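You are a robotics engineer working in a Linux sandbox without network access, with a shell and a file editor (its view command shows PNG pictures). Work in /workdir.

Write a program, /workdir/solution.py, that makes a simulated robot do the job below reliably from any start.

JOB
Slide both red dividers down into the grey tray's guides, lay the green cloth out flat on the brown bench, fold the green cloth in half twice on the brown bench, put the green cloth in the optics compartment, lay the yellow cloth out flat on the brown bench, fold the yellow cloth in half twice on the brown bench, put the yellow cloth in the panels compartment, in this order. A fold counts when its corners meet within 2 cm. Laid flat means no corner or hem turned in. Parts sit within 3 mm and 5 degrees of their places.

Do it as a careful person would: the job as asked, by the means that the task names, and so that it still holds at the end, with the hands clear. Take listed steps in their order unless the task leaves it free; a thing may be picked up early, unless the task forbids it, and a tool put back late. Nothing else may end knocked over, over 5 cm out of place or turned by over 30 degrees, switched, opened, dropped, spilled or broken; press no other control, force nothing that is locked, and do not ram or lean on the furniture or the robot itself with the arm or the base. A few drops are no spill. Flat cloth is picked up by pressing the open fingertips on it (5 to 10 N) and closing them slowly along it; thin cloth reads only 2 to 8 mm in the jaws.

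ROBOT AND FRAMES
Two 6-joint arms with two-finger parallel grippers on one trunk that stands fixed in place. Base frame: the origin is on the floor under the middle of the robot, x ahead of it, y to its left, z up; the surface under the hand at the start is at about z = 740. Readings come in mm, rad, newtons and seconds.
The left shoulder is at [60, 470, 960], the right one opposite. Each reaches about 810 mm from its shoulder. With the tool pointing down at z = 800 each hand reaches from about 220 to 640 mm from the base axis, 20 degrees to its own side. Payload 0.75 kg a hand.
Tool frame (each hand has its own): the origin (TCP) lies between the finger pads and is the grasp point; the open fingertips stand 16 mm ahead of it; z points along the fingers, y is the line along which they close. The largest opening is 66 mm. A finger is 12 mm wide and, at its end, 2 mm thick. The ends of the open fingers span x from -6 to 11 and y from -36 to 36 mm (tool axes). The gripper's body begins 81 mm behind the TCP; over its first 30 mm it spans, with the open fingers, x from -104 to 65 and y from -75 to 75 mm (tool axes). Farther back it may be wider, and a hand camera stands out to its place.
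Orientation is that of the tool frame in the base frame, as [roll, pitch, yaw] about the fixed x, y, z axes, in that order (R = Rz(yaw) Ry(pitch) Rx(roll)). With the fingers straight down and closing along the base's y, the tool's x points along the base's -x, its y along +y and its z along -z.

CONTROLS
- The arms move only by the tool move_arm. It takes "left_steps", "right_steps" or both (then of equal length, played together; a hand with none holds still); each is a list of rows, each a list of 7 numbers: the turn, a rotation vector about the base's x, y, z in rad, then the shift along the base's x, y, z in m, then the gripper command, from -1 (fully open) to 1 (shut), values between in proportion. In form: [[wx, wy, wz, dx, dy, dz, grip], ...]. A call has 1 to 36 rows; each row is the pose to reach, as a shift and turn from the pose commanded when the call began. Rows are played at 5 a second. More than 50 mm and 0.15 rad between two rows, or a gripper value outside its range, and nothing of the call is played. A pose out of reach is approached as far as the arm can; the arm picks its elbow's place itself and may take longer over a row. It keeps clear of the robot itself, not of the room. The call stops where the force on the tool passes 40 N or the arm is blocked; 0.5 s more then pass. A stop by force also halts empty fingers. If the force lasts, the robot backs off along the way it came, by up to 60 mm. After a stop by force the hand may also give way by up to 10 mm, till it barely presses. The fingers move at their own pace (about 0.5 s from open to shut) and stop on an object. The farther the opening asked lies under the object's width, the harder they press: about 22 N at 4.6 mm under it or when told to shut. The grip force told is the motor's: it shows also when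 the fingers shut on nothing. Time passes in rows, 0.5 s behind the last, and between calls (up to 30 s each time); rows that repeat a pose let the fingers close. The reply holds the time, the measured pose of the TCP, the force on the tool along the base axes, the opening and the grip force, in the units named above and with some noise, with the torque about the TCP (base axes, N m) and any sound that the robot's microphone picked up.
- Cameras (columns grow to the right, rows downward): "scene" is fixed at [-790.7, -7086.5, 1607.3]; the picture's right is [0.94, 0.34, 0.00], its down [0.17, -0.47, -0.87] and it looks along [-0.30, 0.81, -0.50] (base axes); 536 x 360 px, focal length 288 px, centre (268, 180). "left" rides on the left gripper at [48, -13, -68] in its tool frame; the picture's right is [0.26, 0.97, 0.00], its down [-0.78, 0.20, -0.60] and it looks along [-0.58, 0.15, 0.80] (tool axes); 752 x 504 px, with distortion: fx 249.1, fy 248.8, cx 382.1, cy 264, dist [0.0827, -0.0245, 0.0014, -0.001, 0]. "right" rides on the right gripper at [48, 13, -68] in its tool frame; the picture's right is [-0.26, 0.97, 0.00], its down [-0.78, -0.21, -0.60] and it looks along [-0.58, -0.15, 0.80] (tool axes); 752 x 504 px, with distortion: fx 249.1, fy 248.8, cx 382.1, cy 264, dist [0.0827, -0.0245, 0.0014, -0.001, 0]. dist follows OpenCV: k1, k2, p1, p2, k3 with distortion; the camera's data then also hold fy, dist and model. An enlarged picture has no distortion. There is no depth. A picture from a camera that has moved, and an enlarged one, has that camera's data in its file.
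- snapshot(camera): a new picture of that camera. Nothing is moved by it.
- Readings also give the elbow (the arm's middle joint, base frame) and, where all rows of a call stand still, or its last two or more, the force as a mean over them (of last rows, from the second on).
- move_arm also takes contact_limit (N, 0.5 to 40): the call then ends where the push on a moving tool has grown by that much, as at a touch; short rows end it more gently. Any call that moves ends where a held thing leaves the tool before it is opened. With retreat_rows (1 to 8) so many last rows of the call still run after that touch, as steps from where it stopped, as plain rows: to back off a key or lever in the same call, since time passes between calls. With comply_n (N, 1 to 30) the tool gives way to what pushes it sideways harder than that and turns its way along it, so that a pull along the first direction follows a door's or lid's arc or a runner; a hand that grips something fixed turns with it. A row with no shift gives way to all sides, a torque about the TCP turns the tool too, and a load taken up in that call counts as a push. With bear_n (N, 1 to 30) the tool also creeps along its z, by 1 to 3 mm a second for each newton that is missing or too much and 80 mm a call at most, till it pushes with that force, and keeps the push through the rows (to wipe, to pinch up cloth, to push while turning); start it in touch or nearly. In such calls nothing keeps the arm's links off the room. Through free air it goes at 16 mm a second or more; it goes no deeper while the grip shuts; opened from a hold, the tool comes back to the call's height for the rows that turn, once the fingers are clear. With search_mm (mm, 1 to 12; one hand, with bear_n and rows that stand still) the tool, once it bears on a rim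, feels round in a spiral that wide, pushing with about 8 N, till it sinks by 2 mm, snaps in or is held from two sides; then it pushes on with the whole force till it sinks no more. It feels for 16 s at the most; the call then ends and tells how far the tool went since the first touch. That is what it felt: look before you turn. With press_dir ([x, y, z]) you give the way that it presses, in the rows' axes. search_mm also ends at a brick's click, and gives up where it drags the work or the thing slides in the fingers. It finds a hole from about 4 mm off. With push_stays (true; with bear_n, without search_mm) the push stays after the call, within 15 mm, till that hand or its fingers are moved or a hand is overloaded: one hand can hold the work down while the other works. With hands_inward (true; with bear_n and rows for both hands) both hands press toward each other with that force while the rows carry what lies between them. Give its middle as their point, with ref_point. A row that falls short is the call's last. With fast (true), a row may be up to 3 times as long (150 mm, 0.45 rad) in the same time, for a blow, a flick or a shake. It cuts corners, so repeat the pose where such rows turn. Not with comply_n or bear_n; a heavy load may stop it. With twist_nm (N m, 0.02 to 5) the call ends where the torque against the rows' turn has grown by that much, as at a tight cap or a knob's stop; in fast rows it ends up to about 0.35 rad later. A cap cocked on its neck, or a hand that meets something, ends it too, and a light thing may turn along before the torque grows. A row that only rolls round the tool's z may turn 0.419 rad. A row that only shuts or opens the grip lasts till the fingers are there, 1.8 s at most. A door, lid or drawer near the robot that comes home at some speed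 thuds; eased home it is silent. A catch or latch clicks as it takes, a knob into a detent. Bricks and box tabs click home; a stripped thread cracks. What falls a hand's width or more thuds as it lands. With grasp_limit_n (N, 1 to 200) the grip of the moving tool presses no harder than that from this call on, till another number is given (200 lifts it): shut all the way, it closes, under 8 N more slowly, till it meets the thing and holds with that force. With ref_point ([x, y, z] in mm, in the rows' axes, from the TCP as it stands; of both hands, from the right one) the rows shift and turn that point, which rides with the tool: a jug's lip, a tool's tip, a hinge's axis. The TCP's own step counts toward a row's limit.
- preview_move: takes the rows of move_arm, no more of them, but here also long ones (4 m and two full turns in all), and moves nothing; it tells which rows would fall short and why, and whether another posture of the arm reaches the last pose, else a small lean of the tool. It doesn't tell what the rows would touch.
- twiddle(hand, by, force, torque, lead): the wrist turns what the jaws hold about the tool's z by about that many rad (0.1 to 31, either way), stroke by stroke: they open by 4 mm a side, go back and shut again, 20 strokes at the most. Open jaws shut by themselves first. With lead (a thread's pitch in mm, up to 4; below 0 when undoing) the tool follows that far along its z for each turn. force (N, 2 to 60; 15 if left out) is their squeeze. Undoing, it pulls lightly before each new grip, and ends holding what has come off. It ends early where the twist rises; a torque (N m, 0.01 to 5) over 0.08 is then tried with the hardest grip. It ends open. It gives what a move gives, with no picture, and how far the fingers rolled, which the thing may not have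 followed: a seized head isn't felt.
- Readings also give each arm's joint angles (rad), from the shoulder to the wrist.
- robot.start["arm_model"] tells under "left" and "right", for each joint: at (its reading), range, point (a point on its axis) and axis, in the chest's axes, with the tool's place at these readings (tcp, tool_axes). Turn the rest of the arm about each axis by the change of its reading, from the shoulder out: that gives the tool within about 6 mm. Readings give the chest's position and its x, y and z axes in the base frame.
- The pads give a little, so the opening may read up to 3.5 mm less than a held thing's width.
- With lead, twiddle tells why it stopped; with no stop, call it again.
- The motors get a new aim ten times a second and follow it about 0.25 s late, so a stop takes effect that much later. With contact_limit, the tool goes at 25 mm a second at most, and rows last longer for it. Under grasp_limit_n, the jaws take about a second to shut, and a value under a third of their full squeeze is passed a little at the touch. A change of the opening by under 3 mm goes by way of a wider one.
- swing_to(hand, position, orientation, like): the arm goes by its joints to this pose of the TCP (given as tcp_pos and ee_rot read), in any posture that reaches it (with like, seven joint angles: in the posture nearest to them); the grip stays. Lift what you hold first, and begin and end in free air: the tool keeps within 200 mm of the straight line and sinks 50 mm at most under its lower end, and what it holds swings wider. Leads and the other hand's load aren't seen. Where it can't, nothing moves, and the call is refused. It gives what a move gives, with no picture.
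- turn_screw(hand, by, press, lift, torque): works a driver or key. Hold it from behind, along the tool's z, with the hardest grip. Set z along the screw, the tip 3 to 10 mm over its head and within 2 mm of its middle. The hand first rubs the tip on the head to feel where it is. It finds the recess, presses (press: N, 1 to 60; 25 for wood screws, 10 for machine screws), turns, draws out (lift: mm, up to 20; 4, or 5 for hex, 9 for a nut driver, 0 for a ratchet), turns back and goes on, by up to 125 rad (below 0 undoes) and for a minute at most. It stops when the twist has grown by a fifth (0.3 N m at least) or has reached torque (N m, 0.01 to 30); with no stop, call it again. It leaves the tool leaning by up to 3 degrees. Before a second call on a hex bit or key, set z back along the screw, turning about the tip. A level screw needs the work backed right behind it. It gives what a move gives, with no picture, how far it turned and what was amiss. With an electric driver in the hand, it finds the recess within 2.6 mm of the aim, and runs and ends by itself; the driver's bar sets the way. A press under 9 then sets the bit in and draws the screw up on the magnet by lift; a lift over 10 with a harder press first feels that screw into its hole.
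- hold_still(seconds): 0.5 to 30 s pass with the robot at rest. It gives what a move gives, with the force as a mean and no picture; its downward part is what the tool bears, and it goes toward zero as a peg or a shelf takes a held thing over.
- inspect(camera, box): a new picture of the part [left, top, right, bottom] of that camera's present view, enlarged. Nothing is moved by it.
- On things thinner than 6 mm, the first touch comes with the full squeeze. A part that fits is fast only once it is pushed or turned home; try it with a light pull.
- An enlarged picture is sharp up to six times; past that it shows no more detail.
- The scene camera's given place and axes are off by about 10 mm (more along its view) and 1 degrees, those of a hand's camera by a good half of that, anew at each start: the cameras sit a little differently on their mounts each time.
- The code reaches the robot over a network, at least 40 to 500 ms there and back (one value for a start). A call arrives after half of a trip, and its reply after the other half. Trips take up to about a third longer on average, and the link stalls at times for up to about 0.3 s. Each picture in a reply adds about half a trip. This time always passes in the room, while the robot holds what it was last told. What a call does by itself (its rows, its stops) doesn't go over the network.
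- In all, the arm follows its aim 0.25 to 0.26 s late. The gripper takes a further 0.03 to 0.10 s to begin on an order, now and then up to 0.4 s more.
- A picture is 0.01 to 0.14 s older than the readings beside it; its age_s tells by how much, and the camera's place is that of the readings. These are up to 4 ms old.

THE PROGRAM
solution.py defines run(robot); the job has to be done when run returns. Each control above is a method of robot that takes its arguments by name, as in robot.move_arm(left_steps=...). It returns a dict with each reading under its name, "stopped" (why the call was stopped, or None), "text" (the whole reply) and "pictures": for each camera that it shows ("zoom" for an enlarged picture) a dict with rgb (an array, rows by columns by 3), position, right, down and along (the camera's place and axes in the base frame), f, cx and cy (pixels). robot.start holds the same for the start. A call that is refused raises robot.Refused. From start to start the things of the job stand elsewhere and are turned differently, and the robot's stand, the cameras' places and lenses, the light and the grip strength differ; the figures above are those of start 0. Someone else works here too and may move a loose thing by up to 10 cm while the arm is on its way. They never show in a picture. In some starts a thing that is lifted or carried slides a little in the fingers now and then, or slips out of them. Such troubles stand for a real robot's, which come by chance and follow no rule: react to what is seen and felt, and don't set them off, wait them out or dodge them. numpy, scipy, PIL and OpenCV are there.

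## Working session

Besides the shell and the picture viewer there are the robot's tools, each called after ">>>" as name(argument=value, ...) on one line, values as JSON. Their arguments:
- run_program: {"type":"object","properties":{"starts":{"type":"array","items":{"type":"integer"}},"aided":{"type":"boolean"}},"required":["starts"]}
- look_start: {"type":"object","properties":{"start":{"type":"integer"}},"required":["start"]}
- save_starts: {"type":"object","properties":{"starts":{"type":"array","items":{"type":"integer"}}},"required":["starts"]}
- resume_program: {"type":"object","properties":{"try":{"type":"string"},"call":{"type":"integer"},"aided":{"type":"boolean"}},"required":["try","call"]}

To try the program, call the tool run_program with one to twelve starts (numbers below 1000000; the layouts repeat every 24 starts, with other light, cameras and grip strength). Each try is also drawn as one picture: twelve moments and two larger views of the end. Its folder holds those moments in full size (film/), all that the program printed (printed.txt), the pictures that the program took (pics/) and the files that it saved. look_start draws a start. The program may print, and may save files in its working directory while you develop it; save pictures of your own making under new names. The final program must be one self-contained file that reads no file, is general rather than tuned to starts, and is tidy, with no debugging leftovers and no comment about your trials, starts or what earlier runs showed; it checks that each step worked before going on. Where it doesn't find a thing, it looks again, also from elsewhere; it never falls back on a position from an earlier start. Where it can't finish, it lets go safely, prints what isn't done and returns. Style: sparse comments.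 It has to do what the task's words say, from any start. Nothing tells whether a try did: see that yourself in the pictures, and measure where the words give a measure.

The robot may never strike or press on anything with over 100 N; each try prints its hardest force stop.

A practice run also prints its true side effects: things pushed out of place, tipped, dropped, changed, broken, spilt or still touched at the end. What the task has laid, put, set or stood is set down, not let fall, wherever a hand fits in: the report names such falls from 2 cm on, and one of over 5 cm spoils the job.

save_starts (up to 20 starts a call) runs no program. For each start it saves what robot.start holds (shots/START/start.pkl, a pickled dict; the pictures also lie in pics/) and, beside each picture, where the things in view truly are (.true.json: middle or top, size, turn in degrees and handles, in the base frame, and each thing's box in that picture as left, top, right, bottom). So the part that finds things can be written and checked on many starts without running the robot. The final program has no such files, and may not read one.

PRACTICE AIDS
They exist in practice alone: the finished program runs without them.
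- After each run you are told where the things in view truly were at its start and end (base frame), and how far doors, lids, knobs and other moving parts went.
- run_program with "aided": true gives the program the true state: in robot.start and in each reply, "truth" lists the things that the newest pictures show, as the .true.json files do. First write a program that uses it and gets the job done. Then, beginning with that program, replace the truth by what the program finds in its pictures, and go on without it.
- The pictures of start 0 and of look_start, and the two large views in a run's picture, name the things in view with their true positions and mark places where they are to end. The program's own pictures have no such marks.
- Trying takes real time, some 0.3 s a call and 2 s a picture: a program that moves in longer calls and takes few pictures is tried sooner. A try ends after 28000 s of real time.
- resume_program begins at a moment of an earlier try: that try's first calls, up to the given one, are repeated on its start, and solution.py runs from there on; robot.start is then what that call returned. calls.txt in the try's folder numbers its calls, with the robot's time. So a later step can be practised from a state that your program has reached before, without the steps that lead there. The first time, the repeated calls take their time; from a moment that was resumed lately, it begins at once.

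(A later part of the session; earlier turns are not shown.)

```bash
cd /workdir && cat src/p7_sheet.py src/p9_cloth.py
```

```text
CLOTH_SIDE = 262.0


class Tip:
    """A point that stands out of a silhouette."""

    def __init__(self, index, xy, outward, angle):
        self.index, self.xy, self.outward, self.angle, self.held = index, xy, outward, angle, False
        # Where a fold crosses a hem the outline is blunt; a corner is square or sharper.
        self.trust = 0.5 * np.clip((2.2 - angle) / 0.55, 0.1, 1)


class Sheet:
    """A cloth's silhouette on the bench, with its outline anticlockwise at every mm."""

    def __init__(self, views, colour, tray, centre, reach=380.0, cell=1.5, height=2.0):
        self.views, self.colour, self.height, self.plan = views, colour, height, Plan(centre, reach, cell)
        cloth, bare = np.zeros((2,) + self.plan.xy.shape[:2], bool)
        on_tray = tray.clearance(self.plan.xy) < 4
        for view in views:
            masks, laid = view.masks(), self.plan.lookup(view, height)
            cloth |= laid(masks[colour])
            bare |= laid(masks["wood"] & ~masks[colour]) | on_tray & laid(~masks[colour] & ~view.fingers(3))
        parts = blobs(opened(cloth & ~bare, 1), 300 / cell ** 2)
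        if not parts:
            raise Failure(f"the {colour} cloth isn't in sight")
        self.mask = parts[0]
        self.outline = evenly_spaced(self.plan.world(max(contours(self.mask, cv2.RETR_EXTERNAL), key=len)[::-1]))
        self.sure = sample(grown(bare, 5 / cell), self.plan.cells(self.outline))
        self.points = self.plan.xy[self.mask]
        self.centre, self.cover = self.points.mean(0), len(self.points) * (cell / CLOTH_SIDE) ** 2

    def tips(self, *first):
        """The outline's convex points: those of the indices given, then the sharpest first."""
        loop, tips = self.outline, []
        chords = [(np.roll(loop, span, 0) - loop, np.roll(loop, -span, 0) - loop) for span in (14, 28)]
        angles = np.mean([(heading(back) - heading(on)) % (2 * np.pi) for back, on in chords], 0)
        for i in [*first, *np.argsort(angles)]:
            if angles[i] > 2.5 and len(tips) > 2:
                break
            if all(abs(wrap(i - tip.index, len(loop))) > 35 for tip in tips):
                tips.append(Tip(i, loop[i], -unit(unit(chords[1][0][i]) + unit(chords[1][1][i])), angles[i]))
        return tips

    def waviness(self, a, b):
        """How far the outline strays from the straight line, from one tip on to another."""
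        part = np.roll(self.outline, -a.index, 0)[:(b.index - a.index) % len(self.outline)]
        return np.abs((part - a.xy) @ across(unit(b.xy - a.xy))).max()

    def measures(self):
        """The corners of its quadrangle, the sides' lengths, and how far the outline keeps off each corner."""
        corners = quadrangle(self.outline)
        return corners, norm(np.roll(corners, -1, 0) - corners), norm(self.outline[:, None] - corners).min(0)

    def recess(self, index):
        """How far the top layer falls short of a near corner of the folded cloth.

        The layers' edges show as dark lines; the top layer's corner is the outermost wedge that none of them crosses.
        """
        corners, view, height = quadrangle(self.outline), self.views[index - 1], self.height + 1.6 / self.cover
        sides = unit(corners[index] - corners[[index - 1, index + 1]])
        outward = unit(sides.sum(0))
        plan = Plan(corners[index] - 45 * outward, 60, 0.6)
        pixels = view.project(raised(plan.xy, height)).astype(np.float32)
        shade = cv2.remap(np.log(view.rgb.sum(2, dtype=np.float32) + 20), pixels[..., 0],
                          pixels[..., 1], cv2.INTER_CUBIC)
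        cloth = plan.lookup(view, height)(view.masks()[self.colour])
        blocked = np.float32(~cloth | dark_lines(shade, shrunk(cloth, 3)))
        offsets = Plan((0, 0), 48, plan.cell).xy
        wedge = np.float32((norm(offsets) <= 48) & (-offsets @ outward >= 0.81 * norm(offsets)))
        free = plan.xy[cv2.filter2D(blocked, -1, wedge, borderType=cv2.BORDER_REPLICATE) < 3]
        if not len(free):
            return np.inf
        top, tip = (xy[np.argmax(xy @ outward)] for xy in (free, self.outline))
        return norm(np.maximum((self.outline[norm(self.outline - tip) < 20] - top) @ sides.T, 0)).max()

    def edge(self, index):
        """A point of the outline, and the way out of the cloth there."""
        before, point, after = self.outline[(index + np.array([-10, 0, 10])) % len(self.outline)]
        return point, across(unit(before - after))

    def rim_seen(self, view):
        """Where a view shows the cloth's edge against the bench."""
        masks = view.masks()
        pixels = np.vstack([np.zeros((0, 2))] + contours(masks[self.colour]))
        keep = sample(grown(masks["wood"] & ~masks[self.colour], 4) & ~view.fingers(5), pixels) & view.shows(pixels, 3)
        return view.on_plane(pixels[keep], 2.0)[:, :2]

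    def motion_seen(self, views, xy, radius, spread, shift=(0.0, 0.0)):
        """How the outline round this point has moved, as a function of points, and how well it fits then."""
        points = np.vstack([self.rim_seen(view) for view in views])
        points = points[norm(points - xy - shift) < radius]
        points = points[np.unique(np.rint(points / 1.5), axis=0, return_index=True)[1]]
        normals = across(unit(np.roll(self.outline, 3, 0) - np.roll(self.outline, -3, 0)))
        x = start = np.r_[shift, 0]

        def undone(y):
            return xy + (points - xy - y[:2]) @ rot_z(y[2])[:2, :2]

        for scale in (16, 8, 4, 2, 1.5) if len(points) > 15 else ():
            nearest = norm(undone(x)[:, None] - self.outline).argmin(1)
            x = robust_fit(lambda y: ((undone(y) - self.outline[nearest]) * normals[nearest]).sum(1), x, spread,
                           scale, start, 20 / len(points) * max(1, scale / 3) ** 2, steps=2)
        misfit = np.median(norm(undone(x) - self.outline[nearest])) if len(points) > 15 else np.inf
        trace("motion", x[:2], np.degrees(x[2]), misfit, len(points))  #dbg
        return lambda point: xy + x[:2] + rot_z(x[2])[:2, :2] @ (point - xy), misfit


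def dark_lines(shade, mask):
    """Where narrow shadows stand out from a picture's grain within a mask."""
    if not mask.any():
        return mask
    wide, fine = (gaussian_filter(shade * mask, width) / (gaussian_filter(np.float32(mask), width) + 1e-6)
                  for width in (4, 1.6))
    dark = (wide - fine) * mask
    return sum(blobs(dark > max(0.006, 5 * np.median(np.abs(dark[mask]))), 25), 0 * mask) > 0


def evenly_spaced(loop):
    loop = gaussian_filter1d(loop, 1.0, axis=0, mode="wrap")
    loop = np.vstack([loop, loop[:1]])
    way = np.r_[0, np.cumsum(norm(np.diff(loop, axis=0)))]
    at = np.arange(0, way[-1])
    return np.stack([np.interp(at, way, loop[:, 0]), np.interp(at, way, loop[:, 1])], 1)


def quadrangle(outline):
    """The corners of the four lines that follow an outline best: far left, near left, near right, far right."""
    centre, yaw, half = rectangle(outline)
    if abs(yaw) > np.pi / 4:
        yaw, half = wrap(yaw, np.pi / 2), half[::-1]
    lines = []
    for k in range(4):
        normal = direction(yaw + k * np.pi / 2)
        along, out = (outline - centre) @ across(normal), (outline - centre) @ normal
        keep = (np.abs(along) < 0.85 * half[1 - k % 2]) & (out > 0.6 * half[k % 2])
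        x = vec(half[k % 2], 0)
        for scale in (10, 4, 2):
            x = robust_fit(lambda y: out[keep] - y[0] - y[1] * along[keep], x, [50, 0.3], scale, prior=x)
        lines.append(np.r_[normal - x[1] * across(normal), x[0]])
    return np.array([centre + np.linalg.solve([a[:2], b[:2]], [a[2], b[2]])
                     for a, b in zip(lines, lines[1:] + lines[:1])])


def overshoot(outline, corners):
    """How far an outline stands out of a quadrangle."""
    return ((corners - outline[:, None]) * across(unit(np.roll(corners, -1, 0) - corners))).sum(2).max()


def hang_length(view, colour, top):
    """How far a cloth hangs below the point that holds it."""
    parts = blobs(view.masks()[colour], 60)
    if not parts:
        raise Failure(f"the {colour} cloth isn't in sight")
    rays, facing = view.rays(np.vstack(contours(parts[0]))) @ view.R.T, unit((top - view.p) * [1, 1, 0])
    points = view.p + rays * ((top - view.p) @ facing / np.maximum(rays @ facing, 1e-3))[:, None]
    return top[2] - points[:, 2].min()
MOST_TUCKS = 6


class Spreader:
    """Finds one cloth and brings it to lie flat in front of the robot."""

    def __init__(self, cell, colour, views):
        self.cell, self.colour, self.hands = cell, colour, Hands(cell)
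        self.edge = cell.scene.bench.corners()[:, 0].min()
        self.random = np.random.default_rng(0)
        # Where the hands last let go, and how likely it was a corner that they held.
        self.marks, self.by_hem = [], False
        self.best, self.stale, self.missed, self.touches, self.tucks = 0.0, 0, 0, [], 0
        self.locate(views)

    def locate(self, views):
        scene = self.cell.scene
        self.where = Sheet(views, self.colour, scene.tray, scene.bench.centre, reach=(400, 650),
                           cell=4, height=10).centre

    def beside_tray(self, width):
        """The y nearest to the robot's middle at which something this wide lies clear of the tray."""
        return max(self.cell.scene.tray.corners()[:, 1].max() + 25 + width / 2, 0)

    @property
    def place(self):
        """The middle of the flat cloth."""
        return vec(max(self.edge + 13, 280) + CLOTH_SIDE / 2, self.beside_tray(CLOTH_SIDE))

    def look(self, reach=230):
        """The cloth as both cameras see it from above."""
        cell = self.cell
        for attempt in range(4):
            cell.go({arm: (*cell.viewpoint(arm, raised(self.where)), MAX_OPENING) for arm in cell.arms}, rest=1)
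            views = [cell.snap(arm, ring(self.where, reach) if reach < 400 else None) for arm in cell.arms]
            sheet = None
            with suppress(Failure):
                sheet = Sheet(views, self.colour, cell.scene.tray, self.where)
            if not sheet or sheet.sure.mean() < 0.9:
                self.free_fingers()
            if not sheet:
                self.locate(cell.look_round())
            else:
                inside = norm(sheet.outline - self.where).max() < reach + 10
                self.where = sheet.centre
                if inside or sheet.sure.mean() > 0.97 or attempt > 1:
                    trace_sheet(self, sheet)  #dbg
                    return sheet
            reach = 400
        raise Failure(f"the {self.colour} cloth isn't in sight")

    def shows_at_finger(self, arm):
        view, (tip, R) = self.cell.snap(arm), arm.pose
        pixels = view.project(tip + np.outer([0.5, -0.5], R[:, 1]) * arm.width)
        return sample(grown(view.masks()[self.colour], 14), pixels).any()

    def free_fingers(self):
        """Cloth that shows at an open fingertip, even when that points across the room, has caught on it."""
        for arm in self.cell.arms:
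            if self.shows_at_finger(arm):
                self.cell.go({arm: survey_pose(arm, 520, 330, BENCH_Z + 360, 0, 0.9)}, rest=1)
                if self.shows_at_finger(arm):
                    self.where, self.marks = vec(self.edge / 2 + 250, 40), []
                    self.hands.pull_off(arm, self.where)
                    raise Failure(f"the {self.colour} cloth had caught on a finger")

    def rated_tips(self, sheet):
        """The tips. What hung lowest is a corner, and now lies farthest from where the hands let go."""
        first = []
        if self.marks:
            offsets, span = sheet.outline - self.marks[0][0], self.marks[-1][0] - self.marks[0][0]
            first = [np.argmax(np.abs(offsets @ across(span)) if span.any() else norm(offsets))]
        tips = sheet.tips(*first)
        for xy, trust in self.marks:
            tip = min(tips, key=lambda tip: norm(tip.xy - xy))
            if norm(tip.xy - xy) < 75:
                tip.trust, tip.held = max(0.8 * trust, 0.2) * np.interp(tip.angle, [1.8, 2.4], [1, 0.5]), True
        if first and not tips[0].held:
            tips[0].trust = np.interp(tips[0].angle, [1.9, 2.5], [1, 0.5])
        return tips[:7]

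    def choose_pair(self, sheet, least, doubt):
        """Grips at the two tips that are most likely the ends of one hem, or None."""
        options, doubled = [], sheet.cover < 0.58
        for a, b in permutations(self.rated_tips(sheet), 2):
            length, stray = norm(b.xy - a.xy), sheet.waviness(a, b)
            # A square corner of a doubled cloth may be two corners.
            grips = [(top_grip if doubled and tip.angle > 1.25 and not tip.held else tip_grip)(tip) for tip in (a, b)]
            worth = a.trust * b.trust * np.interp(length, [140, 200, 245, 280, 310], [0.3, 0.7, 1, 1, 0.6])
            flaws = stray / 30 + abs(length - CLOTH_SIDE) / 40 + np.maximum(vec(a.angle, b.angle) - 1.75, 0).sum()
            if a.held and b.held and doubled:
                worth *= 0.3
            elif flaws < 2 and doubled:
                worth += (2 - flaws) * max(a.trust, b.trust) / 2
            elif flaws < 2 and min(a.angle, b.angle) > 1.0:
                # An edge that didn't lay the cloth flat may be a fold.
                tried = a.held and b.held and self.by_hem and self.stale
                options.append(((worth + 2 - flaws) * (0.45 if tried else 1), hem_grips(sheet, a.index, b.index)))
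            options.append((worth, grips))
        options = [(worth * np.exp(doubt * self.random.normal()), grips) for worth, grips in options
                   if worth > least and norm(grips[0].xy - grips[1].xy) > 135]
        for worth, grips in sorted(options, key=lambda option: -option[0])[:10]:
            choices = [dict(zip(self.cell.arms, order)) for order in (grips, grips[::-1])
                       if unit(order[0].xy - order[1].xy)[1] > -0.35]
            plans = [(plan[0], choice) for choice in choices for plan in [self.hands.plan(choice)] if plan]
            trace("pair" if plans else "no way", worth, [(g.xy.round().tolist(), g.opening, round(float(g.trust), 2)) for g in grips])  #dbg
            if plans:
                return min(plans, key=lambda plan: plan[0])[1]
        return None

    def lay(self, grips, sheet, turn_over):
        """Lifts the cloth with both hands and lays it down; one held by a hem keeps its face, or is turned over."""
        cell, hands = self.cell, self.hands
        left, right = (grips[arm] for arm in cell.arms)
        by_hem = left.scoops
        outward = vec(-1 if by_hem and (left.jaw @ across(left.xy - right.xy) > 0) != turn_over else 1, 0)
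        hands.take(grips, sheet if by_hem else None)
        trace_cloth(self, "took")  #dbg
        self.marks = []
        yaws = hands.lift_pair(raised((LIFTED_X, self.place[1]), 300))
        hands.check_hold(grips)
        if by_hem:
            yaws = {arm: -arm.side * np.pi / 2 for arm in yaws}
        hands.stretch(CLOTH_SIDE - 2 * CORNER_INSET if by_hem else 1.35 * CLOTH_SIDE)
        hands.check_hold(grips)
        span = norm(cell.left.tip - cell.right.tip)
        y = self.beside_tray(span + (2 * CORNER_INSET if by_hem else 70))
        x = self.place[0] + outward[0] * (CLOTH_SIDE / 2 - HEM_DEPTH + 2) if by_hem \
            else max(self.edge, 255) + np.interp(span, [160, 220], [215, 245])
        if outward[0] > 0:
            hands.drape(y, self.edge, x, yaws)
        else:
            hands.fling(y, x, yaws)
        trace_cloth(self, f"laid {outward[0]}")  #dbg
        self.check_laid()
        self.marks = [(arm.tip[:2], grips[arm].trust) for arm in cell.arms]
        self.where, self.by_hem = (cell.left.tip + cell.right.tip)[:2] / 2 - 105 * outward, by_hem
        hands.release(cell.arms, outward, 12)

    def check_laid(self):
        """A cloth that one hand has lost on the way may hang over the edge; the other one draws it in."""
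        holding = [arm for arm in self.cell.arms if self.hands.holds(arm)]
        if len(holding) == 1:
            self.draw_out(holding[0])
            raise Failure("a hand has lost the cloth")

    def lift_by_tip(self, sheet, arms, missed=0):
        """Takes a tip with one hand, or a heap by its middle, and lifts the cloth clear of the bench."""
        tray = self.cell.scene.tray
        tips = sorted(self.rated_tips(sheet),
                      key=lambda tip: -tip.trust * norm(tip.xy - sheet.centre) * self.random.uniform(1, 1.3))
        grips = [(top_grip if missed % 2 or tip.angle > 1.3 else tip_grip)(tip) for tip in tips]
        spots = [sheet.centre] + [(sheet.centre + tip.xy) / 2 for tip in tips]
        if tray.clearance(sheet.centre) < 30:
            spots = sorted(sheet.points[::7], key=lambda xy: norm(compartments(tray) - xy).min())[:1] + spots
        heap = [Grip(xy, vec(0, 1), 60, 0.3) for xy in spots]
        heap_first = missed > 1 or tray.clearance(sheet.centre) < 0
        for arm, grip in product(arms, heap + grips if heap_first else grips + heap):
            in_tray = tray.clearance(grip.xy) < 0
            if (not in_tray or norm(compartments(tray) - grip.xy).min() < 40) and self.hands.plan({arm: grip}):
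                break
        else:
            raise Failure(f"the {self.colour} cloth is out of reach")
        self.hands.take({arm: grip}, floor=in_tray * (TRAY_FLOOR - BENCH_Z))
        self.marks = []
        reach = np.clip(norm((arm.tip - arm.shoulder)[:2]), 330, 560)
        inward = arm.shoulder[:2] + reach * direction(arm.bearing(arm.tip))
        inward[0] = max(inward[0], self.edge + 90)
        self.cell.move({arm: [self.hands.held_pose(arm, raised(arm.tip, 170), *yaw_and_lean(arm.pose[1])),
                              self.hands.held_pose(arm, raised(inward, 365), arm.bearing(arm.tip))]}, step=30)
        self.hands.check_hold([arm])
        return arm, grip.trust

    def draw_out(self, arm, trust=0.3):
        """Lays the cloth that hangs from this hand out in a line that both hands reach."""
        cell, hands, way = self.cell, self.hands, vec(0, arm.side)
        start = vec(self.place[0] - 5, self.beside_tray(200) - 85 if arm is cell.left else 100)
        room = np.inf if arm is cell.left else start[1] - cell.scene.tray.corners()[:, 1].max() - 50
        watcher = cell.other(arm)
        cell.move({arm: [hands.held_pose(arm, raised(xy, 365), arm.bearing(xy)) for xy in (arm.tip, start)],
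                   watcher: [(*cell.viewpoint(watcher, raised(start, 110), height=300, back=350), MAX_OPENING)]},
                  step=30, rest=3)
        hands.check_hold([arm])
        length = np.clip(hang_length(cell.snap(watcher), self.colour, arm.tip), 170, 360)
        trace("hang", length, true_cloth(self.colour) and I(arm.tip[2] - true_cloth(self.colour)[0][:, 2]))  #dbg
        path = [(0, min(length + 15, 365)), (25, length - 20), (0.6 * length, 0.42 * length),
                (length, 30), (length + 25, 8)]
        cell.move({arm: [hands.held_pose(arm, raised(start + way * min(far, room), height),
                                         arm.bearing(start), -0.4 * way * far / length)
                         for far, height in path]}, step=22, rest=1)
        self.marks = [(arm.tip[:2], trust)]
        self.where = arm.tip[:2] - way * min(length, room) / 2
        hands.release([arm], way, 12)

    def make_room(self, other_cloth):
        """Moves this cloth out of the way of the work on the other one."""
        cell, arm = self.cell, self.cell.left
        zones = [Box(raised((self.place[0] + 100, self.beside_tray(400))), np.eye(3), [265, 195, 1]),
                 Box(raised(self.place + [-50, 140]), np.eye(3), [120, 200, 1])]
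        grid = Plan(cell.scene.bench.centre, (350, 600), 15).xy.reshape(-1, 2)
        grid = grid[np.abs(norm(grid - arm.shoulder[:2]) - 490) < 130]
        room = np.min([zone.clearance(grid)
                       for zone in zones] + [norm(grid - other_cloth) - 90, -cell.scene.bench.clearance(grid)], 0)
        goal = grid[np.argmax(np.minimum(room, 150) - 0.05 * norm(grid - self.place))]
        for attempt in range(5):
            with suppress(Failure):
                sheet = self.look()
                if min(zone.clearance(sheet.outline).min() for zone in zones) > 10 - 15 * attempt:
                    return
                trace("park", goal, room.max())  #dbg
                self.lift_by_tip(sheet, [arm], attempt)
                cell.move({arm: [self.hands.held_pose(arm, raised(goal, height), arm.bearing(goal))
                                 for height in (365, 365, 365, 200, 20)]}, step=22, rest=1)
                self.where = goal
            self.put_down()

    def lies_square(self, sheet):
        return sheet.cover > 0.94 and np.abs(sheet.measures()[1] - CLOTH_SIDE).max() < 13.5 \
            and norm(sheet.centre - self.place) < 28

    def touch_due(self, sheet):
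        """What a cloth that lies square still needs before it is folded, or None."""
        corners, _, gaps = sheet.measures()
        skew = np.ptp(norm(corners[:2] - corners[2:]))
        for touch, flaw, limits in ((self.square_up, skew, (7, 11)), (self.smooth_corners, gaps.max(), (7.5, 11))):
            done = self.touches.count(touch)
            if done < len(limits) and flaw > limits[done]:
                return touch
        return None

    @property
    def leeway(self):
        """A corner that stays turned in however often the cloth is laid is caught in itself, and is put up with."""
        return 11.0 * (self.tucks > MOST_TUCKS)

    def lies_flat(self, sheet):
        return self.lies_square(sheet) and not self.touch_due(sheet) and sheet.measures()[2].max() < 11 + self.leeway

    def smooth_corners(self, sheet):
        """Strokes out the corners that are turned in."""
        corners, _, gaps = sheet.measures()
        for pair in ((0, 3), (1, 2)):
            self.hands.smooth({arm: (corners[i], unit(corners[i] - sheet.centre))
                               for arm, i in zip(self.cell.arms, pair)
                               if gaps[i] > 6.5}, min(2.2 * gaps[list(pair)].max() + 16, 62))

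    def square_up(self, sheet):
        """Draws the shorter diagonal out to the length of the other one."""
        corners = quadrangle(sheet.outline)
        diagonals = corners[:2] - corners[2:]
        short = norm(diagonals).argmin()
        way = unit(diagonals[short])
        self.hands.slide({arm: (corner - arm.side * 24 * way, arm.side * way * (np.ptp(norm(diagonals)) / 4 + 3))
                          for arm, corner in zip(self.cell.arms, corners[short::2])})

    def spread(self, sheet):
        """One step toward lying flat."""
        cell = self.cell
        touch = not self.missed and self.lies_square(sheet) and self.touch_due(sheet)
        if touch:
            self.touches.append(touch)
            return touch(sheet)
        self.best, self.stale = (sheet.cover, 0) if sheet.cover > self.best + 0.03 else (self.best, self.stale + 1)
        # A corner that no stroke brings out is tucked under.
        tucked, self.touches = self.smooth_corners in self.touches, []
        self.tucks += tucked
        astray = cell.scene.bench.clearance(sheet.outline).max() > 15 or cell.scene.tray.clearance(sheet.centre) < 30
        grips = None
        drawn_out = self.marks and norm(sheet.outline - sheet.centre).max() > 115
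        if self.missed % 4 < 3 and (sheet.cover > 0.33 or drawn_out):
            least = 0.12 if self.stale < np.interp(sheet.cover, [0.52, 0.7], [4, 10]) else 0.9
            grips = self.choose_pair(sheet, least, 0.07 * self.stale + 0.3 * self.missed)
        if grips:
            return self.lay(grips, sheet, turn_over=tucked or self.stale % 3 == 2)
        arms = cell.arms if (sheet.centre[1] > -60) != (self.missed % 3 == 2) else cell.arms[::-1]
        self.draw_out(*self.lift_by_tip(sheet, arms, self.missed + astray))
        self.best = 0.0

    def put_down(self):
        """Lowers whatever the hands hold to the bench, and lets go."""
        cell, hands = self.cell, self.hands
        holding = [arm for arm in cell.arms if hands.holds(arm)]
        with suppress(Failure):
            if len(holding) == 1 and holding[0].tip[2] > BENCH_Z + 150:
                return self.draw_out(holding[0])
        if holding:
            middle = np.mean([arm.tip for arm in holding], 0)
            shift = vec(max(self.edge + 0.6 * (middle[2] - BENCH_Z) - middle[0], 0), 0, 0)
            self.where = (middle + shift)[:2]
            with suppress(Failure):
                cell.move({arm: [hands.held_pose(arm, tip, *yaw_and_lean(arm.pose[1])) for tip in
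                                 (arm.tip + shift,
                                  raised(arm.tip + shift, 14 + 40 * (cell.scene.tray.clearance(arm.tip) < 25)))]
                           for arm in holding}, step=22)
        cell.let_go()
```

```bash
cd /workdir && cat src/pa_fold.py src/pb_run.py src/p0_base.py
```

```text
TIME_LIMIT, MOST_MISSES = 3600, 12
# How far the hands take the cloth from its edge, and how far the doubled end then stands out of the hand.
RIDGE_INSET, END_DEPTH, PACK_INSET, END_OVERHANG = 14.0, 26.0, 15.0, 14.0
STRIP_REACH = 542.0
# For one fold and for two: how much too long the sides, how blunt the corners and how short the top layer may be.
FOLD_LIMITS = {1: ([5.5, 12.5, 5.5, 12.5], [20, 13.5, 13.5, 20], [11.5, 13.5]),
               2: (11.5, [19, 13.5, 19, 19], [16.0])}
# The least that the jaws read on two layers.
DOUBLED_WIDTH = 1.75
# The doubled end's way down onto the other one: distance left, height, and the fingers' backward lean.
END_WAY = [(125, 108, 0.35), (80, 104, 0.5), (45, 84, 0.7), (18, 55, 0.7), (4, 30, 0.7), (0, 15, 0.7)]


def is_folded(sheet, folds, slack):
    """Whether the silhouette is that of the cloth folded once or twice, and the top layer reaches its open corners."""
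    if abs(sheet.cover * 2 ** folds - 1) > 0.16:
        return False
    corners, sides, gaps = sheet.measures()
    excess = sides - CLOTH_SIDE / np.tile([2, folds], 2)
    most_excess, most_gaps, most_recess = FOLD_LIMITS[folds]
    flaws = np.r_[excess - most_excess, -excess - 17, gaps - most_gaps, abs(sides[1] - sides[3]) - 17,
                  np.ptp(norm(corners[:2] - corners[2:])) - 11 - 2 * folds, overshoot(sheet.outline, corners) - 12]
    trace("RES folded?", folds, I(excess), I(gaps), 'worst', flaws.argmax(), flaws.max(), 'recess', [I(sheet.recess(i)) for i in range(1, 4 - folds)], pairs_of(sheet.colour) if folds == 1 else layers_of(sheet.colour))  #dbg
    return flaws.max() < slack and all(sheet.recess(i) < most + slack for i, most in enumerate(most_recess, 1))


class ClothWork(Spreader):
    """Spreads, folds and stows one cloth."""

    def run(self, compartment):
        """Goes on by what each look shows; a fold that fails is begun again from the flat cloth."""
        folds = 0
        while self.cell.time < TIME_LIMIT:
            trace_step()  #dbg
            try:
                sheet = self.look((230, 190, 130)[folds])
                hopeful = self.missed < 2
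                if hopeful and folds == 2 and is_folded(sheet, 2, self.leeway):
                    trace("RES F2", spread_of(self.colour))  #dbg
                    if self.cell.scene.tray.clearance(sheet.centre) > -40:
                        self.stow(sheet, compartment)
                    if self.lies_stowed(compartment):
                        if self.leeway:
                            print(f"Not done: a corner of the {self.colour} cloth stays turned in.")
                        return
                    folds = 0
                elif hopeful and folds and is_folded(sheet, 1, self.leeway):
                    trace("RES F1")  #dbg
                    folds = 2
                    self.second_fold(sheet)
                elif hopeful and self.lies_flat(sheet):
                    trace("RES flat", flat_of(self.colour))  #dbg
                    folds, self.best, self.touches = 1, 0.0, []
                    self.tucks *= sheet.measures()[2].max() > 11
                    self.first_fold(sheet)
                else:
                    if folds: trace("RES undone", folds, spread_of(self.colour))  #dbg
                    folds = 0
                    self.spread(sheet)
                self.missed = 0
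            except Failure:
                trace_failure()  #dbg
                self.missed += 1
                with suppress(Failure):
                    self.put_down()
                if self.missed >= MOST_MISSES:
                    raise
        raise Failure(f"the {self.colour} cloth doesn't come to lie as it should")

    def first_fold(self, sheet):
        """Lifts the cloth by its side hems' middles, so that it hangs doubled, and draws it over the bench's edge."""
        cell, hands, (left, right) = self.cell, self.hands, self.cell.arms
        far_left, near_left, near_right, far_right = quadrangle(sheet.outline)
        along = unit(far_left + near_left - far_right - near_right)
        skew = (far_left + far_right - near_left - near_right) @ along / 8
        ends = {left: (far_left + near_left) / 2 + skew * across(along),
                right: (far_right + near_right) / 2 - skew * across(along)}
        trace("skew", skew)  #dbg
        hands.take({arm: Grip(end - arm.side * RIDGE_INSET * along, across(along), 35, 3.5, facing=-arm.side * along)
                    for arm, end in ends.items()}, sheet, push=10, widenings=[0])
        trace_cloth(self, "took")  #dbg
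        yaws = {arm: -arm.side * np.pi / 2 for arm in cell.arms}
        middle, span, turn = (left.tip + right.tip) / 2, norm(left.tip - right.tip), wrap(heading(along) - np.pi / 2)
        hands.move_pair([hands.pair_poses(raised(middle, 60), span, {arm: yaws[arm] + turn for arm in yaws}, turn),
                         hands.pair_poses(raised(middle, 135), span, yaws)], step=16, rest=2)
        trace_cloth(self, "hanging")  #dbg
        hands.check_hold(cell.arms)
        x = max(self.edge + 16, 275) + CLOTH_SIDE / 4
        y = left.shoulder[1] - np.sqrt(STRIP_REACH ** 2 - (x - 27 - left.shoulder[0]) ** 2) + CLOTH_SIDE / 2 - 9
        way = [(self.edge - 20, 135, -0.4), (self.edge - 15, 75, -0.5), (self.edge + 40, 45, -0.5),
               (self.edge + 85, 25, -0.35), (x + 30, 15, -0.4), (x + 50, 10, -0.4)]
        hands.move_pair(hands.pair_way(way, y, yaws), step=16, rest=1)
        trace_cloth(self, "laid")  #dbg
        self.check_laid()
        self.where, self.marks = vec(x, (left.tip[1] + right.tip[1]) / 2), [(arm.tip[:2], 0.0) for arm in cell.arms]
        hands.release(cell.arms, vec(1, 0), 22, rise=0)

    def second_fold(self, sheet):
        """Lifts the doubled cloth's right end, drawing the rest after it, and lays it on the left end."""
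        cell, hands, (arm, watcher) = self.cell, self.hands, self.cell.arms
        far_left, near_left, near_right, far_right = quadrangle(sheet.outline)
        end, other_end = near_right + 52 * unit(far_right - near_right), near_left + 48.5 * unit(far_left - near_left)
        outward = unit(end - other_end)
        end = sheet.outline[norm(sheet.outline - end).argmin()]
        hands.take({arm: scoop(end, outward, END_DEPTH, facing=(1, 0), steps=(4.5, 1.8))}, sheet)
        trace_cloth(self, "took")  #dbg
        if arm.width < DOUBLED_WIDTH and not self.missed:
            hands.release([arm], outward, 12)
            raise Failure("the hand has taken one layer only")
        # The farther from the robot the cloth lies, the nearer to the right hand it has to end.
        draw = np.interp(end[0], [330, 360], [130, 150])
        start, (yaw, lean), shift = arm.tip[:2], yaw_and_lean(arm.pose[1]), (draw + 30) * outward
        cell.move({arm: [hands.held_pose(arm, raised(start + far * outward, height), yaw, lean, 0.3)
                         for far, height in ((10, 50), (draw, 70), (draw, 115))],
                   watcher: [cell.viewpoint(watcher, raised(other_end + shift), height=330, back=330)]},
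                  step=12, rest=1)
        trace_cloth(self, "drawn")  #dbg
        hands.check_hold([arm])
        view = cell.snap(watcher, ring(other_end + shift, 120))
        trace_image('hang', view.rgb[..., ::-1])  #dbg
        moved, misfit = sheet.motion_seen([view], other_end, 90, [10, 20, 0.1], shift)
        if misfit > 4:
            raise Failure("the lower half has moved")
        self.where = moved((far_left + near_left) / 2 + outward * CLOTH_SIDE / 4)
        self.marks = [(moved(far_left + outward * CLOTH_SIDE / 2), 0.0)]
        goal, way = moved(other_end + END_OVERHANG * outward), moved(other_end) - moved(other_end + outward)
        yaw += wrap(heading(way) - heading(-outward))
        path = [hands.held_pose(arm, raised(goal - far * way, height), yaw, -lean * way, 0.3)
                for far, height, lean in END_WAY]
        cell.move({arm: path}, step=14, rest=1)
        cell.settle({arm: path[-1]}, within=2, tries=1)
        trace_cloth(self, "turned")  #dbg
        hands.release([arm], way, 25, 3)

    def stow(self, sheet, compartment):
        """Takes the folded cloth by its closed corner and draws it low over the tray's rim into the compartment."""
        cell, hands, arm = self.cell, self.hands, self.cell.right
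        cell.look_into_tray()
        goal, axes = compartments(cell.scene.tray)[compartment], cell.scene.tray.R[:2, :2]
        _, open_corner, _, corner = quadrangle(sheet.outline)
        outward, diagonal = unit(corner - open_corner), heading(axes @ (np.sign(np.diag(axes)) * [1, -1]))
        hands.take({arm: Grip(corner - PACK_INSET * outward, across(outward), 42, 3.5)}, sheet)
        trace_cloth(self, "took")  #dbg
        # The rim and the dividers hold one side of the cloth back, so that it trails askew.
        way, askew = direction(diagonal - 0.05 * compartment), direction(diagonal - 0.08 - 0.18 * compartment)
        yaw = yaw_and_lean(arm.pose[1])[0] + wrap(heading(way) - heading(outward))
        end = goal + askew * (CLOTH_SIDE / 4 * np.sqrt(2) - PACK_INSET)
        path = [(arm.tip[:2] + 30 * outward, 30, 0)] + [(end - far * way, height, lean) for far, height, lean in (
            (250, 55, 0), (170, 60, 0), (75, 55, 0), (35, 32, 0.15), (0, 15, 0.25))]
        cell.move({arm: [hands.held_pose(arm, raised(xy, height), yaw, lean * way) for xy, height, lean in path]},
                  step=10, rest=1)
        trace_cloth(self, "laid")  #dbg
        self.where, self.marks = goal, [(end, 0.0)]
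        hands.release([arm], way, 6, rise=0, opening=20)

    def lies_stowed(self, compartment):
        cell = self.cell
        goal = compartments(cell.scene.tray)[compartment]
        cell.park(cell.left)
        sheet = Sheet([cell.look_at_compartment(goal)], self.colour, cell.scene.tray, goal, reach=200, cell=1, height=7)
        trace_sheet(self, sheet)  #dbg
        trace("RES stow", spread_of(self.colour), I(sheet.centre - goal))  #dbg
        inside = np.abs((sheet.outline - goal) @ cell.scene.tray.R[:2, :2]) < COMPARTMENT_HALF + 14
        trace("RES stowed?", inside.all(), sheet.cover * 4, I(sheet.measures()[2]), I(sheet.recess(1)), layers_of(self.colour))  #dbg
        return inside.all() and abs(4 * sheet.cover - 1) < 0.2 \
            and max(sheet.measures()[2][1], sheet.recess(1)) < 17.5 + self.leeway
CLOTHS = (("green", "OPTICS"), ("yellow", "PANELS"))


def lettering(ink):
    """A line of print, cut out and brought to a standard size and contrast."""
    left, top, width, height = cv2.boundingRect((ink > 0.5 * ink.max()).astype(np.uint8))
    line = cv2.resize(ink[top:top + height, left:left + width].astype(np.float32), (96, 20),
                      interpolation=cv2.INTER_AREA)
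    line = cv2.GaussianBlur(line, (0, 0), 1.2)
    return (line - line.mean()) / (line.std() + 1e-6)


def label_likeness(view, tray, middle, words):
    """How much the label on a compartment's floor looks like each of the words."""
    offsets = Plan((0, 0), COMPARTMENT_HALF[::-1] - 12, 0.5).xy[..., ::-1] @ tray.R[:2, :2].T
    pixels = view.project(raised(middle + offsets, TRAY_FLOOR - BENCH_Z)).astype(np.float32)
    floor = cv2.remap(view.rgb.mean(2).astype(np.float32), pixels[..., 0], pixels[..., 1], cv2.INTER_LINEAR)
    paper = cv2.morphologyEx(floor, cv2.MORPH_CLOSE, disc(8))
    labels = blobs(shrunk(paper > (np.median(paper) + np.percentile(paper, 98)) / 2, 3), 3000)
    if not labels:
        return np.zeros(len(words))
    seen = lettering((paper - floor) * labels[0])
    printed = [lettering(cv2.putText(np.zeros((100, 400), np.uint8), word, (10, 70),
                                     cv2.FONT_HERSHEY_SIMPLEX, 2, 255, 8))
               for word in words]
    return vec(*(max((seen * line).mean(), (seen[::-1, ::-1] * line).mean()) for line in printed))


def read_labels(cell, words):
    """The index of each word's compartment."""
    for _ in range(3):
        near, far = (label_likeness(cell.look_at_compartment(middle), cell.scene.tray, middle, words)
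                     for middle in compartments(cell.scene.tray))
        lead = near[0] + far[1] - near[1] - far[0]
        trace("labels", near, far)  #dbg
        if abs(lead) > 0.15:
            return (0, 1) if lead > 0 else (1, 0)
        cell.look_into_tray()
    raise Failure("the compartments' labels can't be read")


def run(robot):
    cell = Cell(robot)
    left_to_do = ["both dividers into their guides"] + [f"the {colour} cloth into {word}" for colour, word in CLOTHS]
    try:
        views = cell.survey()
        trace_start(robot, cell)  #dbg
        DividerWork(cell, views).run()
        left_to_do.pop(0)
        places = read_labels(cell, [word for _, word in CLOTHS])
        cell.let_go()
        first, second = (ClothWork(cell, colour, views) for colour, _ in CLOTHS)
        second.make_room(first.where)
        for work, place in zip((first, second), places):
            work.run(place)
            left_to_do.pop(0)
    except (Failure, robot.Refused) as failure:
        trace_failure(failure)  #dbg
        print(f"Not done: {', '.join(left_to_do)} ({failure}).")
    with suppress(Failure, robot.Refused):
        cell.let_go()
"""Sets two dividers into a tray, then spreads, folds and stows two cloths.

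Lengths are in mm and angles in rad. The arms' readings are corrected by a model that is
fitted, at each start, to the edges of the bench, the tray and the fingers in the pictures.
"""
from contextlib import suppress
from itertools import permutations, product

import cv2
import numpy as np
from scipy.ndimage import gaussian_filter, gaussian_filter1d, map_coordinates
from scipy.spatial.transform import Rotation

BENCH_Z = 740.0
TRAY_HALF = np.array([201.0, 94.0, 17.0])
TRAY_FLOOR = BENCH_Z + 4
SLOT_OFFSET = 20.7
COMPARTMENT_OFFSET = 112.0
COMPARTMENT_HALF = np.array([85.0, 90.0])
DIVIDER_HALF = np.array([89.5, 6.0, 22.0])
MAX_OPENING = 66.0
UP = np.array([0.0, 0.0, 1.0])
TOOL_DOWN = np.diag([-1.0, 1.0, -1.0])


class Failure(Exception):
    """A step that could not be completed."""


def vec(*values):
    return np.array(values, float)


def norm(v):
    return np.linalg.norm(v, axis=-1)


def unit(v):
    return v / np.maximum(norm(v), 1e-12)[..., None]


def wrap(angle, period=2 * np.pi):
    return (angle + period / 2) % period - period / 2


def heading(v):
    return np.arctan2(v[..., 1], v[..., 0])


def direction(angle):
    return np.stack([np.cos(angle), np.sin(angle)], -1)


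def across(v):
    return np.stack([-v[..., 1], v[..., 0]], -1)


def raised(xy, height=0.0):
    """The point at this height above the bench."""
    xy = np.asarray(xy, float)[..., :2]
    return np.concatenate([xy, np.full(xy.shape[:-1] + (1,), BENCH_Z + height)], -1)


def ring(xy, radius):
    return raised(xy[:2] + radius * direction(np.arange(8) * np.pi / 4))


def rot(w):
    return Rotation.from_rotvec(w).as_matrix()


def rot_z(angle):
    return rot(UP * angle)


def rotvec(R):
    return Rotation.from_matrix(R).as_rotvec()


def apply(R, v):
    return (R @ v[..., None])[..., 0]


def orthonormal(R):
    u, _, v = np.linalg.svd(R)
    return u @ v


def tool_rotation(yaw, lean=(0.0, 0.0)):
    """Fingers down and the camera facing yaw, then the fingertips swung by the vector lean."""
    return rot(vec(lean[1], -lean[0], 0)) @ rot_z(yaw) @ TOOL_DOWN


def yaw_and_lean(R):
    lean = unit(R[:2, 2]) * np.arccos(np.clip(-R[2, 2], -1, 1))
    return heading(-(rot(vec(-lean[1], lean[0], 0)) @ R)[:, 0]), lean


CORNER_SIGNS = np.array([[x, y, z] for x in (-1, 1) for y in (-1, 1) for z in (-1, 1)], float)


class Box:
    def __init__(self, centre, R, half):
        self.centre, self.R, self.half = np.array(centre, float), R, np.array(half, float)

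    def corners(self):
        return self.centre + (CORNER_SIGNS * self.half) @ self.R.T

    def local(self, points):
        return (points - self.centre) @ self.R

    def moved(self, shift, turn=(0.0, 0.0, 0.0)):
        return Box(self.centre + shift, rot(np.array(turn, float)) @ self.R, self.half)

    def clearance(self, xy):
        """Distance in the plan from the box's footprint, negative inside."""
        axes = unit(self.R[:2, 0])
        axes = np.stack([axes, across(axes)], 1)
        half = np.abs((self.corners() - self.centre)[:, :2] @ axes).max(0)
        d = np.abs((np.asarray(xy)[..., :2] - self.centre[:2]) @ axes) - half
        return norm(np.maximum(d, 0)) + np.minimum(d.max(-1), 0)

    def outline(self, eye):
        """Corner index pairs of the silhouette, ordered so that their planes face outward."""
        seen, corners, pairs = self.local(eye), self.corners(), []
        for i, signs in enumerate(CORNER_SIGNS):
            for axis in range(3):
                faces = np.delete(signs * seen > self.half, axis)
                if signs[axis] < 0 and faces[0] != faces[1]:
                    j = i + (4 >> axis)
                    inward = np.cross(corners[i] - eye, corners[j] - eye) @ (self.centre - eye) > 0
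                    pairs.append((j, i) if inward else (i, j))
        return np.array(pairs, int).reshape(-1, 2)


def robust_fit(residuals, x, spread, scale, prior=0.0, weight=1.0, steps=3):
    """Gauss-Newton with a Cauchy loss of width scale and a Gaussian prior of this spread."""
    x, spread = np.array(x, float), np.array(spread, float)
    for _ in range(steps):
        r = residuals(x)
        J = np.stack([(residuals(x + d) - r) / 1e-4 for d in np.diag(spread * 1e-4)], 1)
        w = weight / (scale ** 2 + r ** 2)
        H = J.T @ (J * w[:, None]) + np.eye(len(x))
        x -= spread * np.linalg.solve(H, J.T @ (w * r) + (x - prior) / spread)
    return x
```

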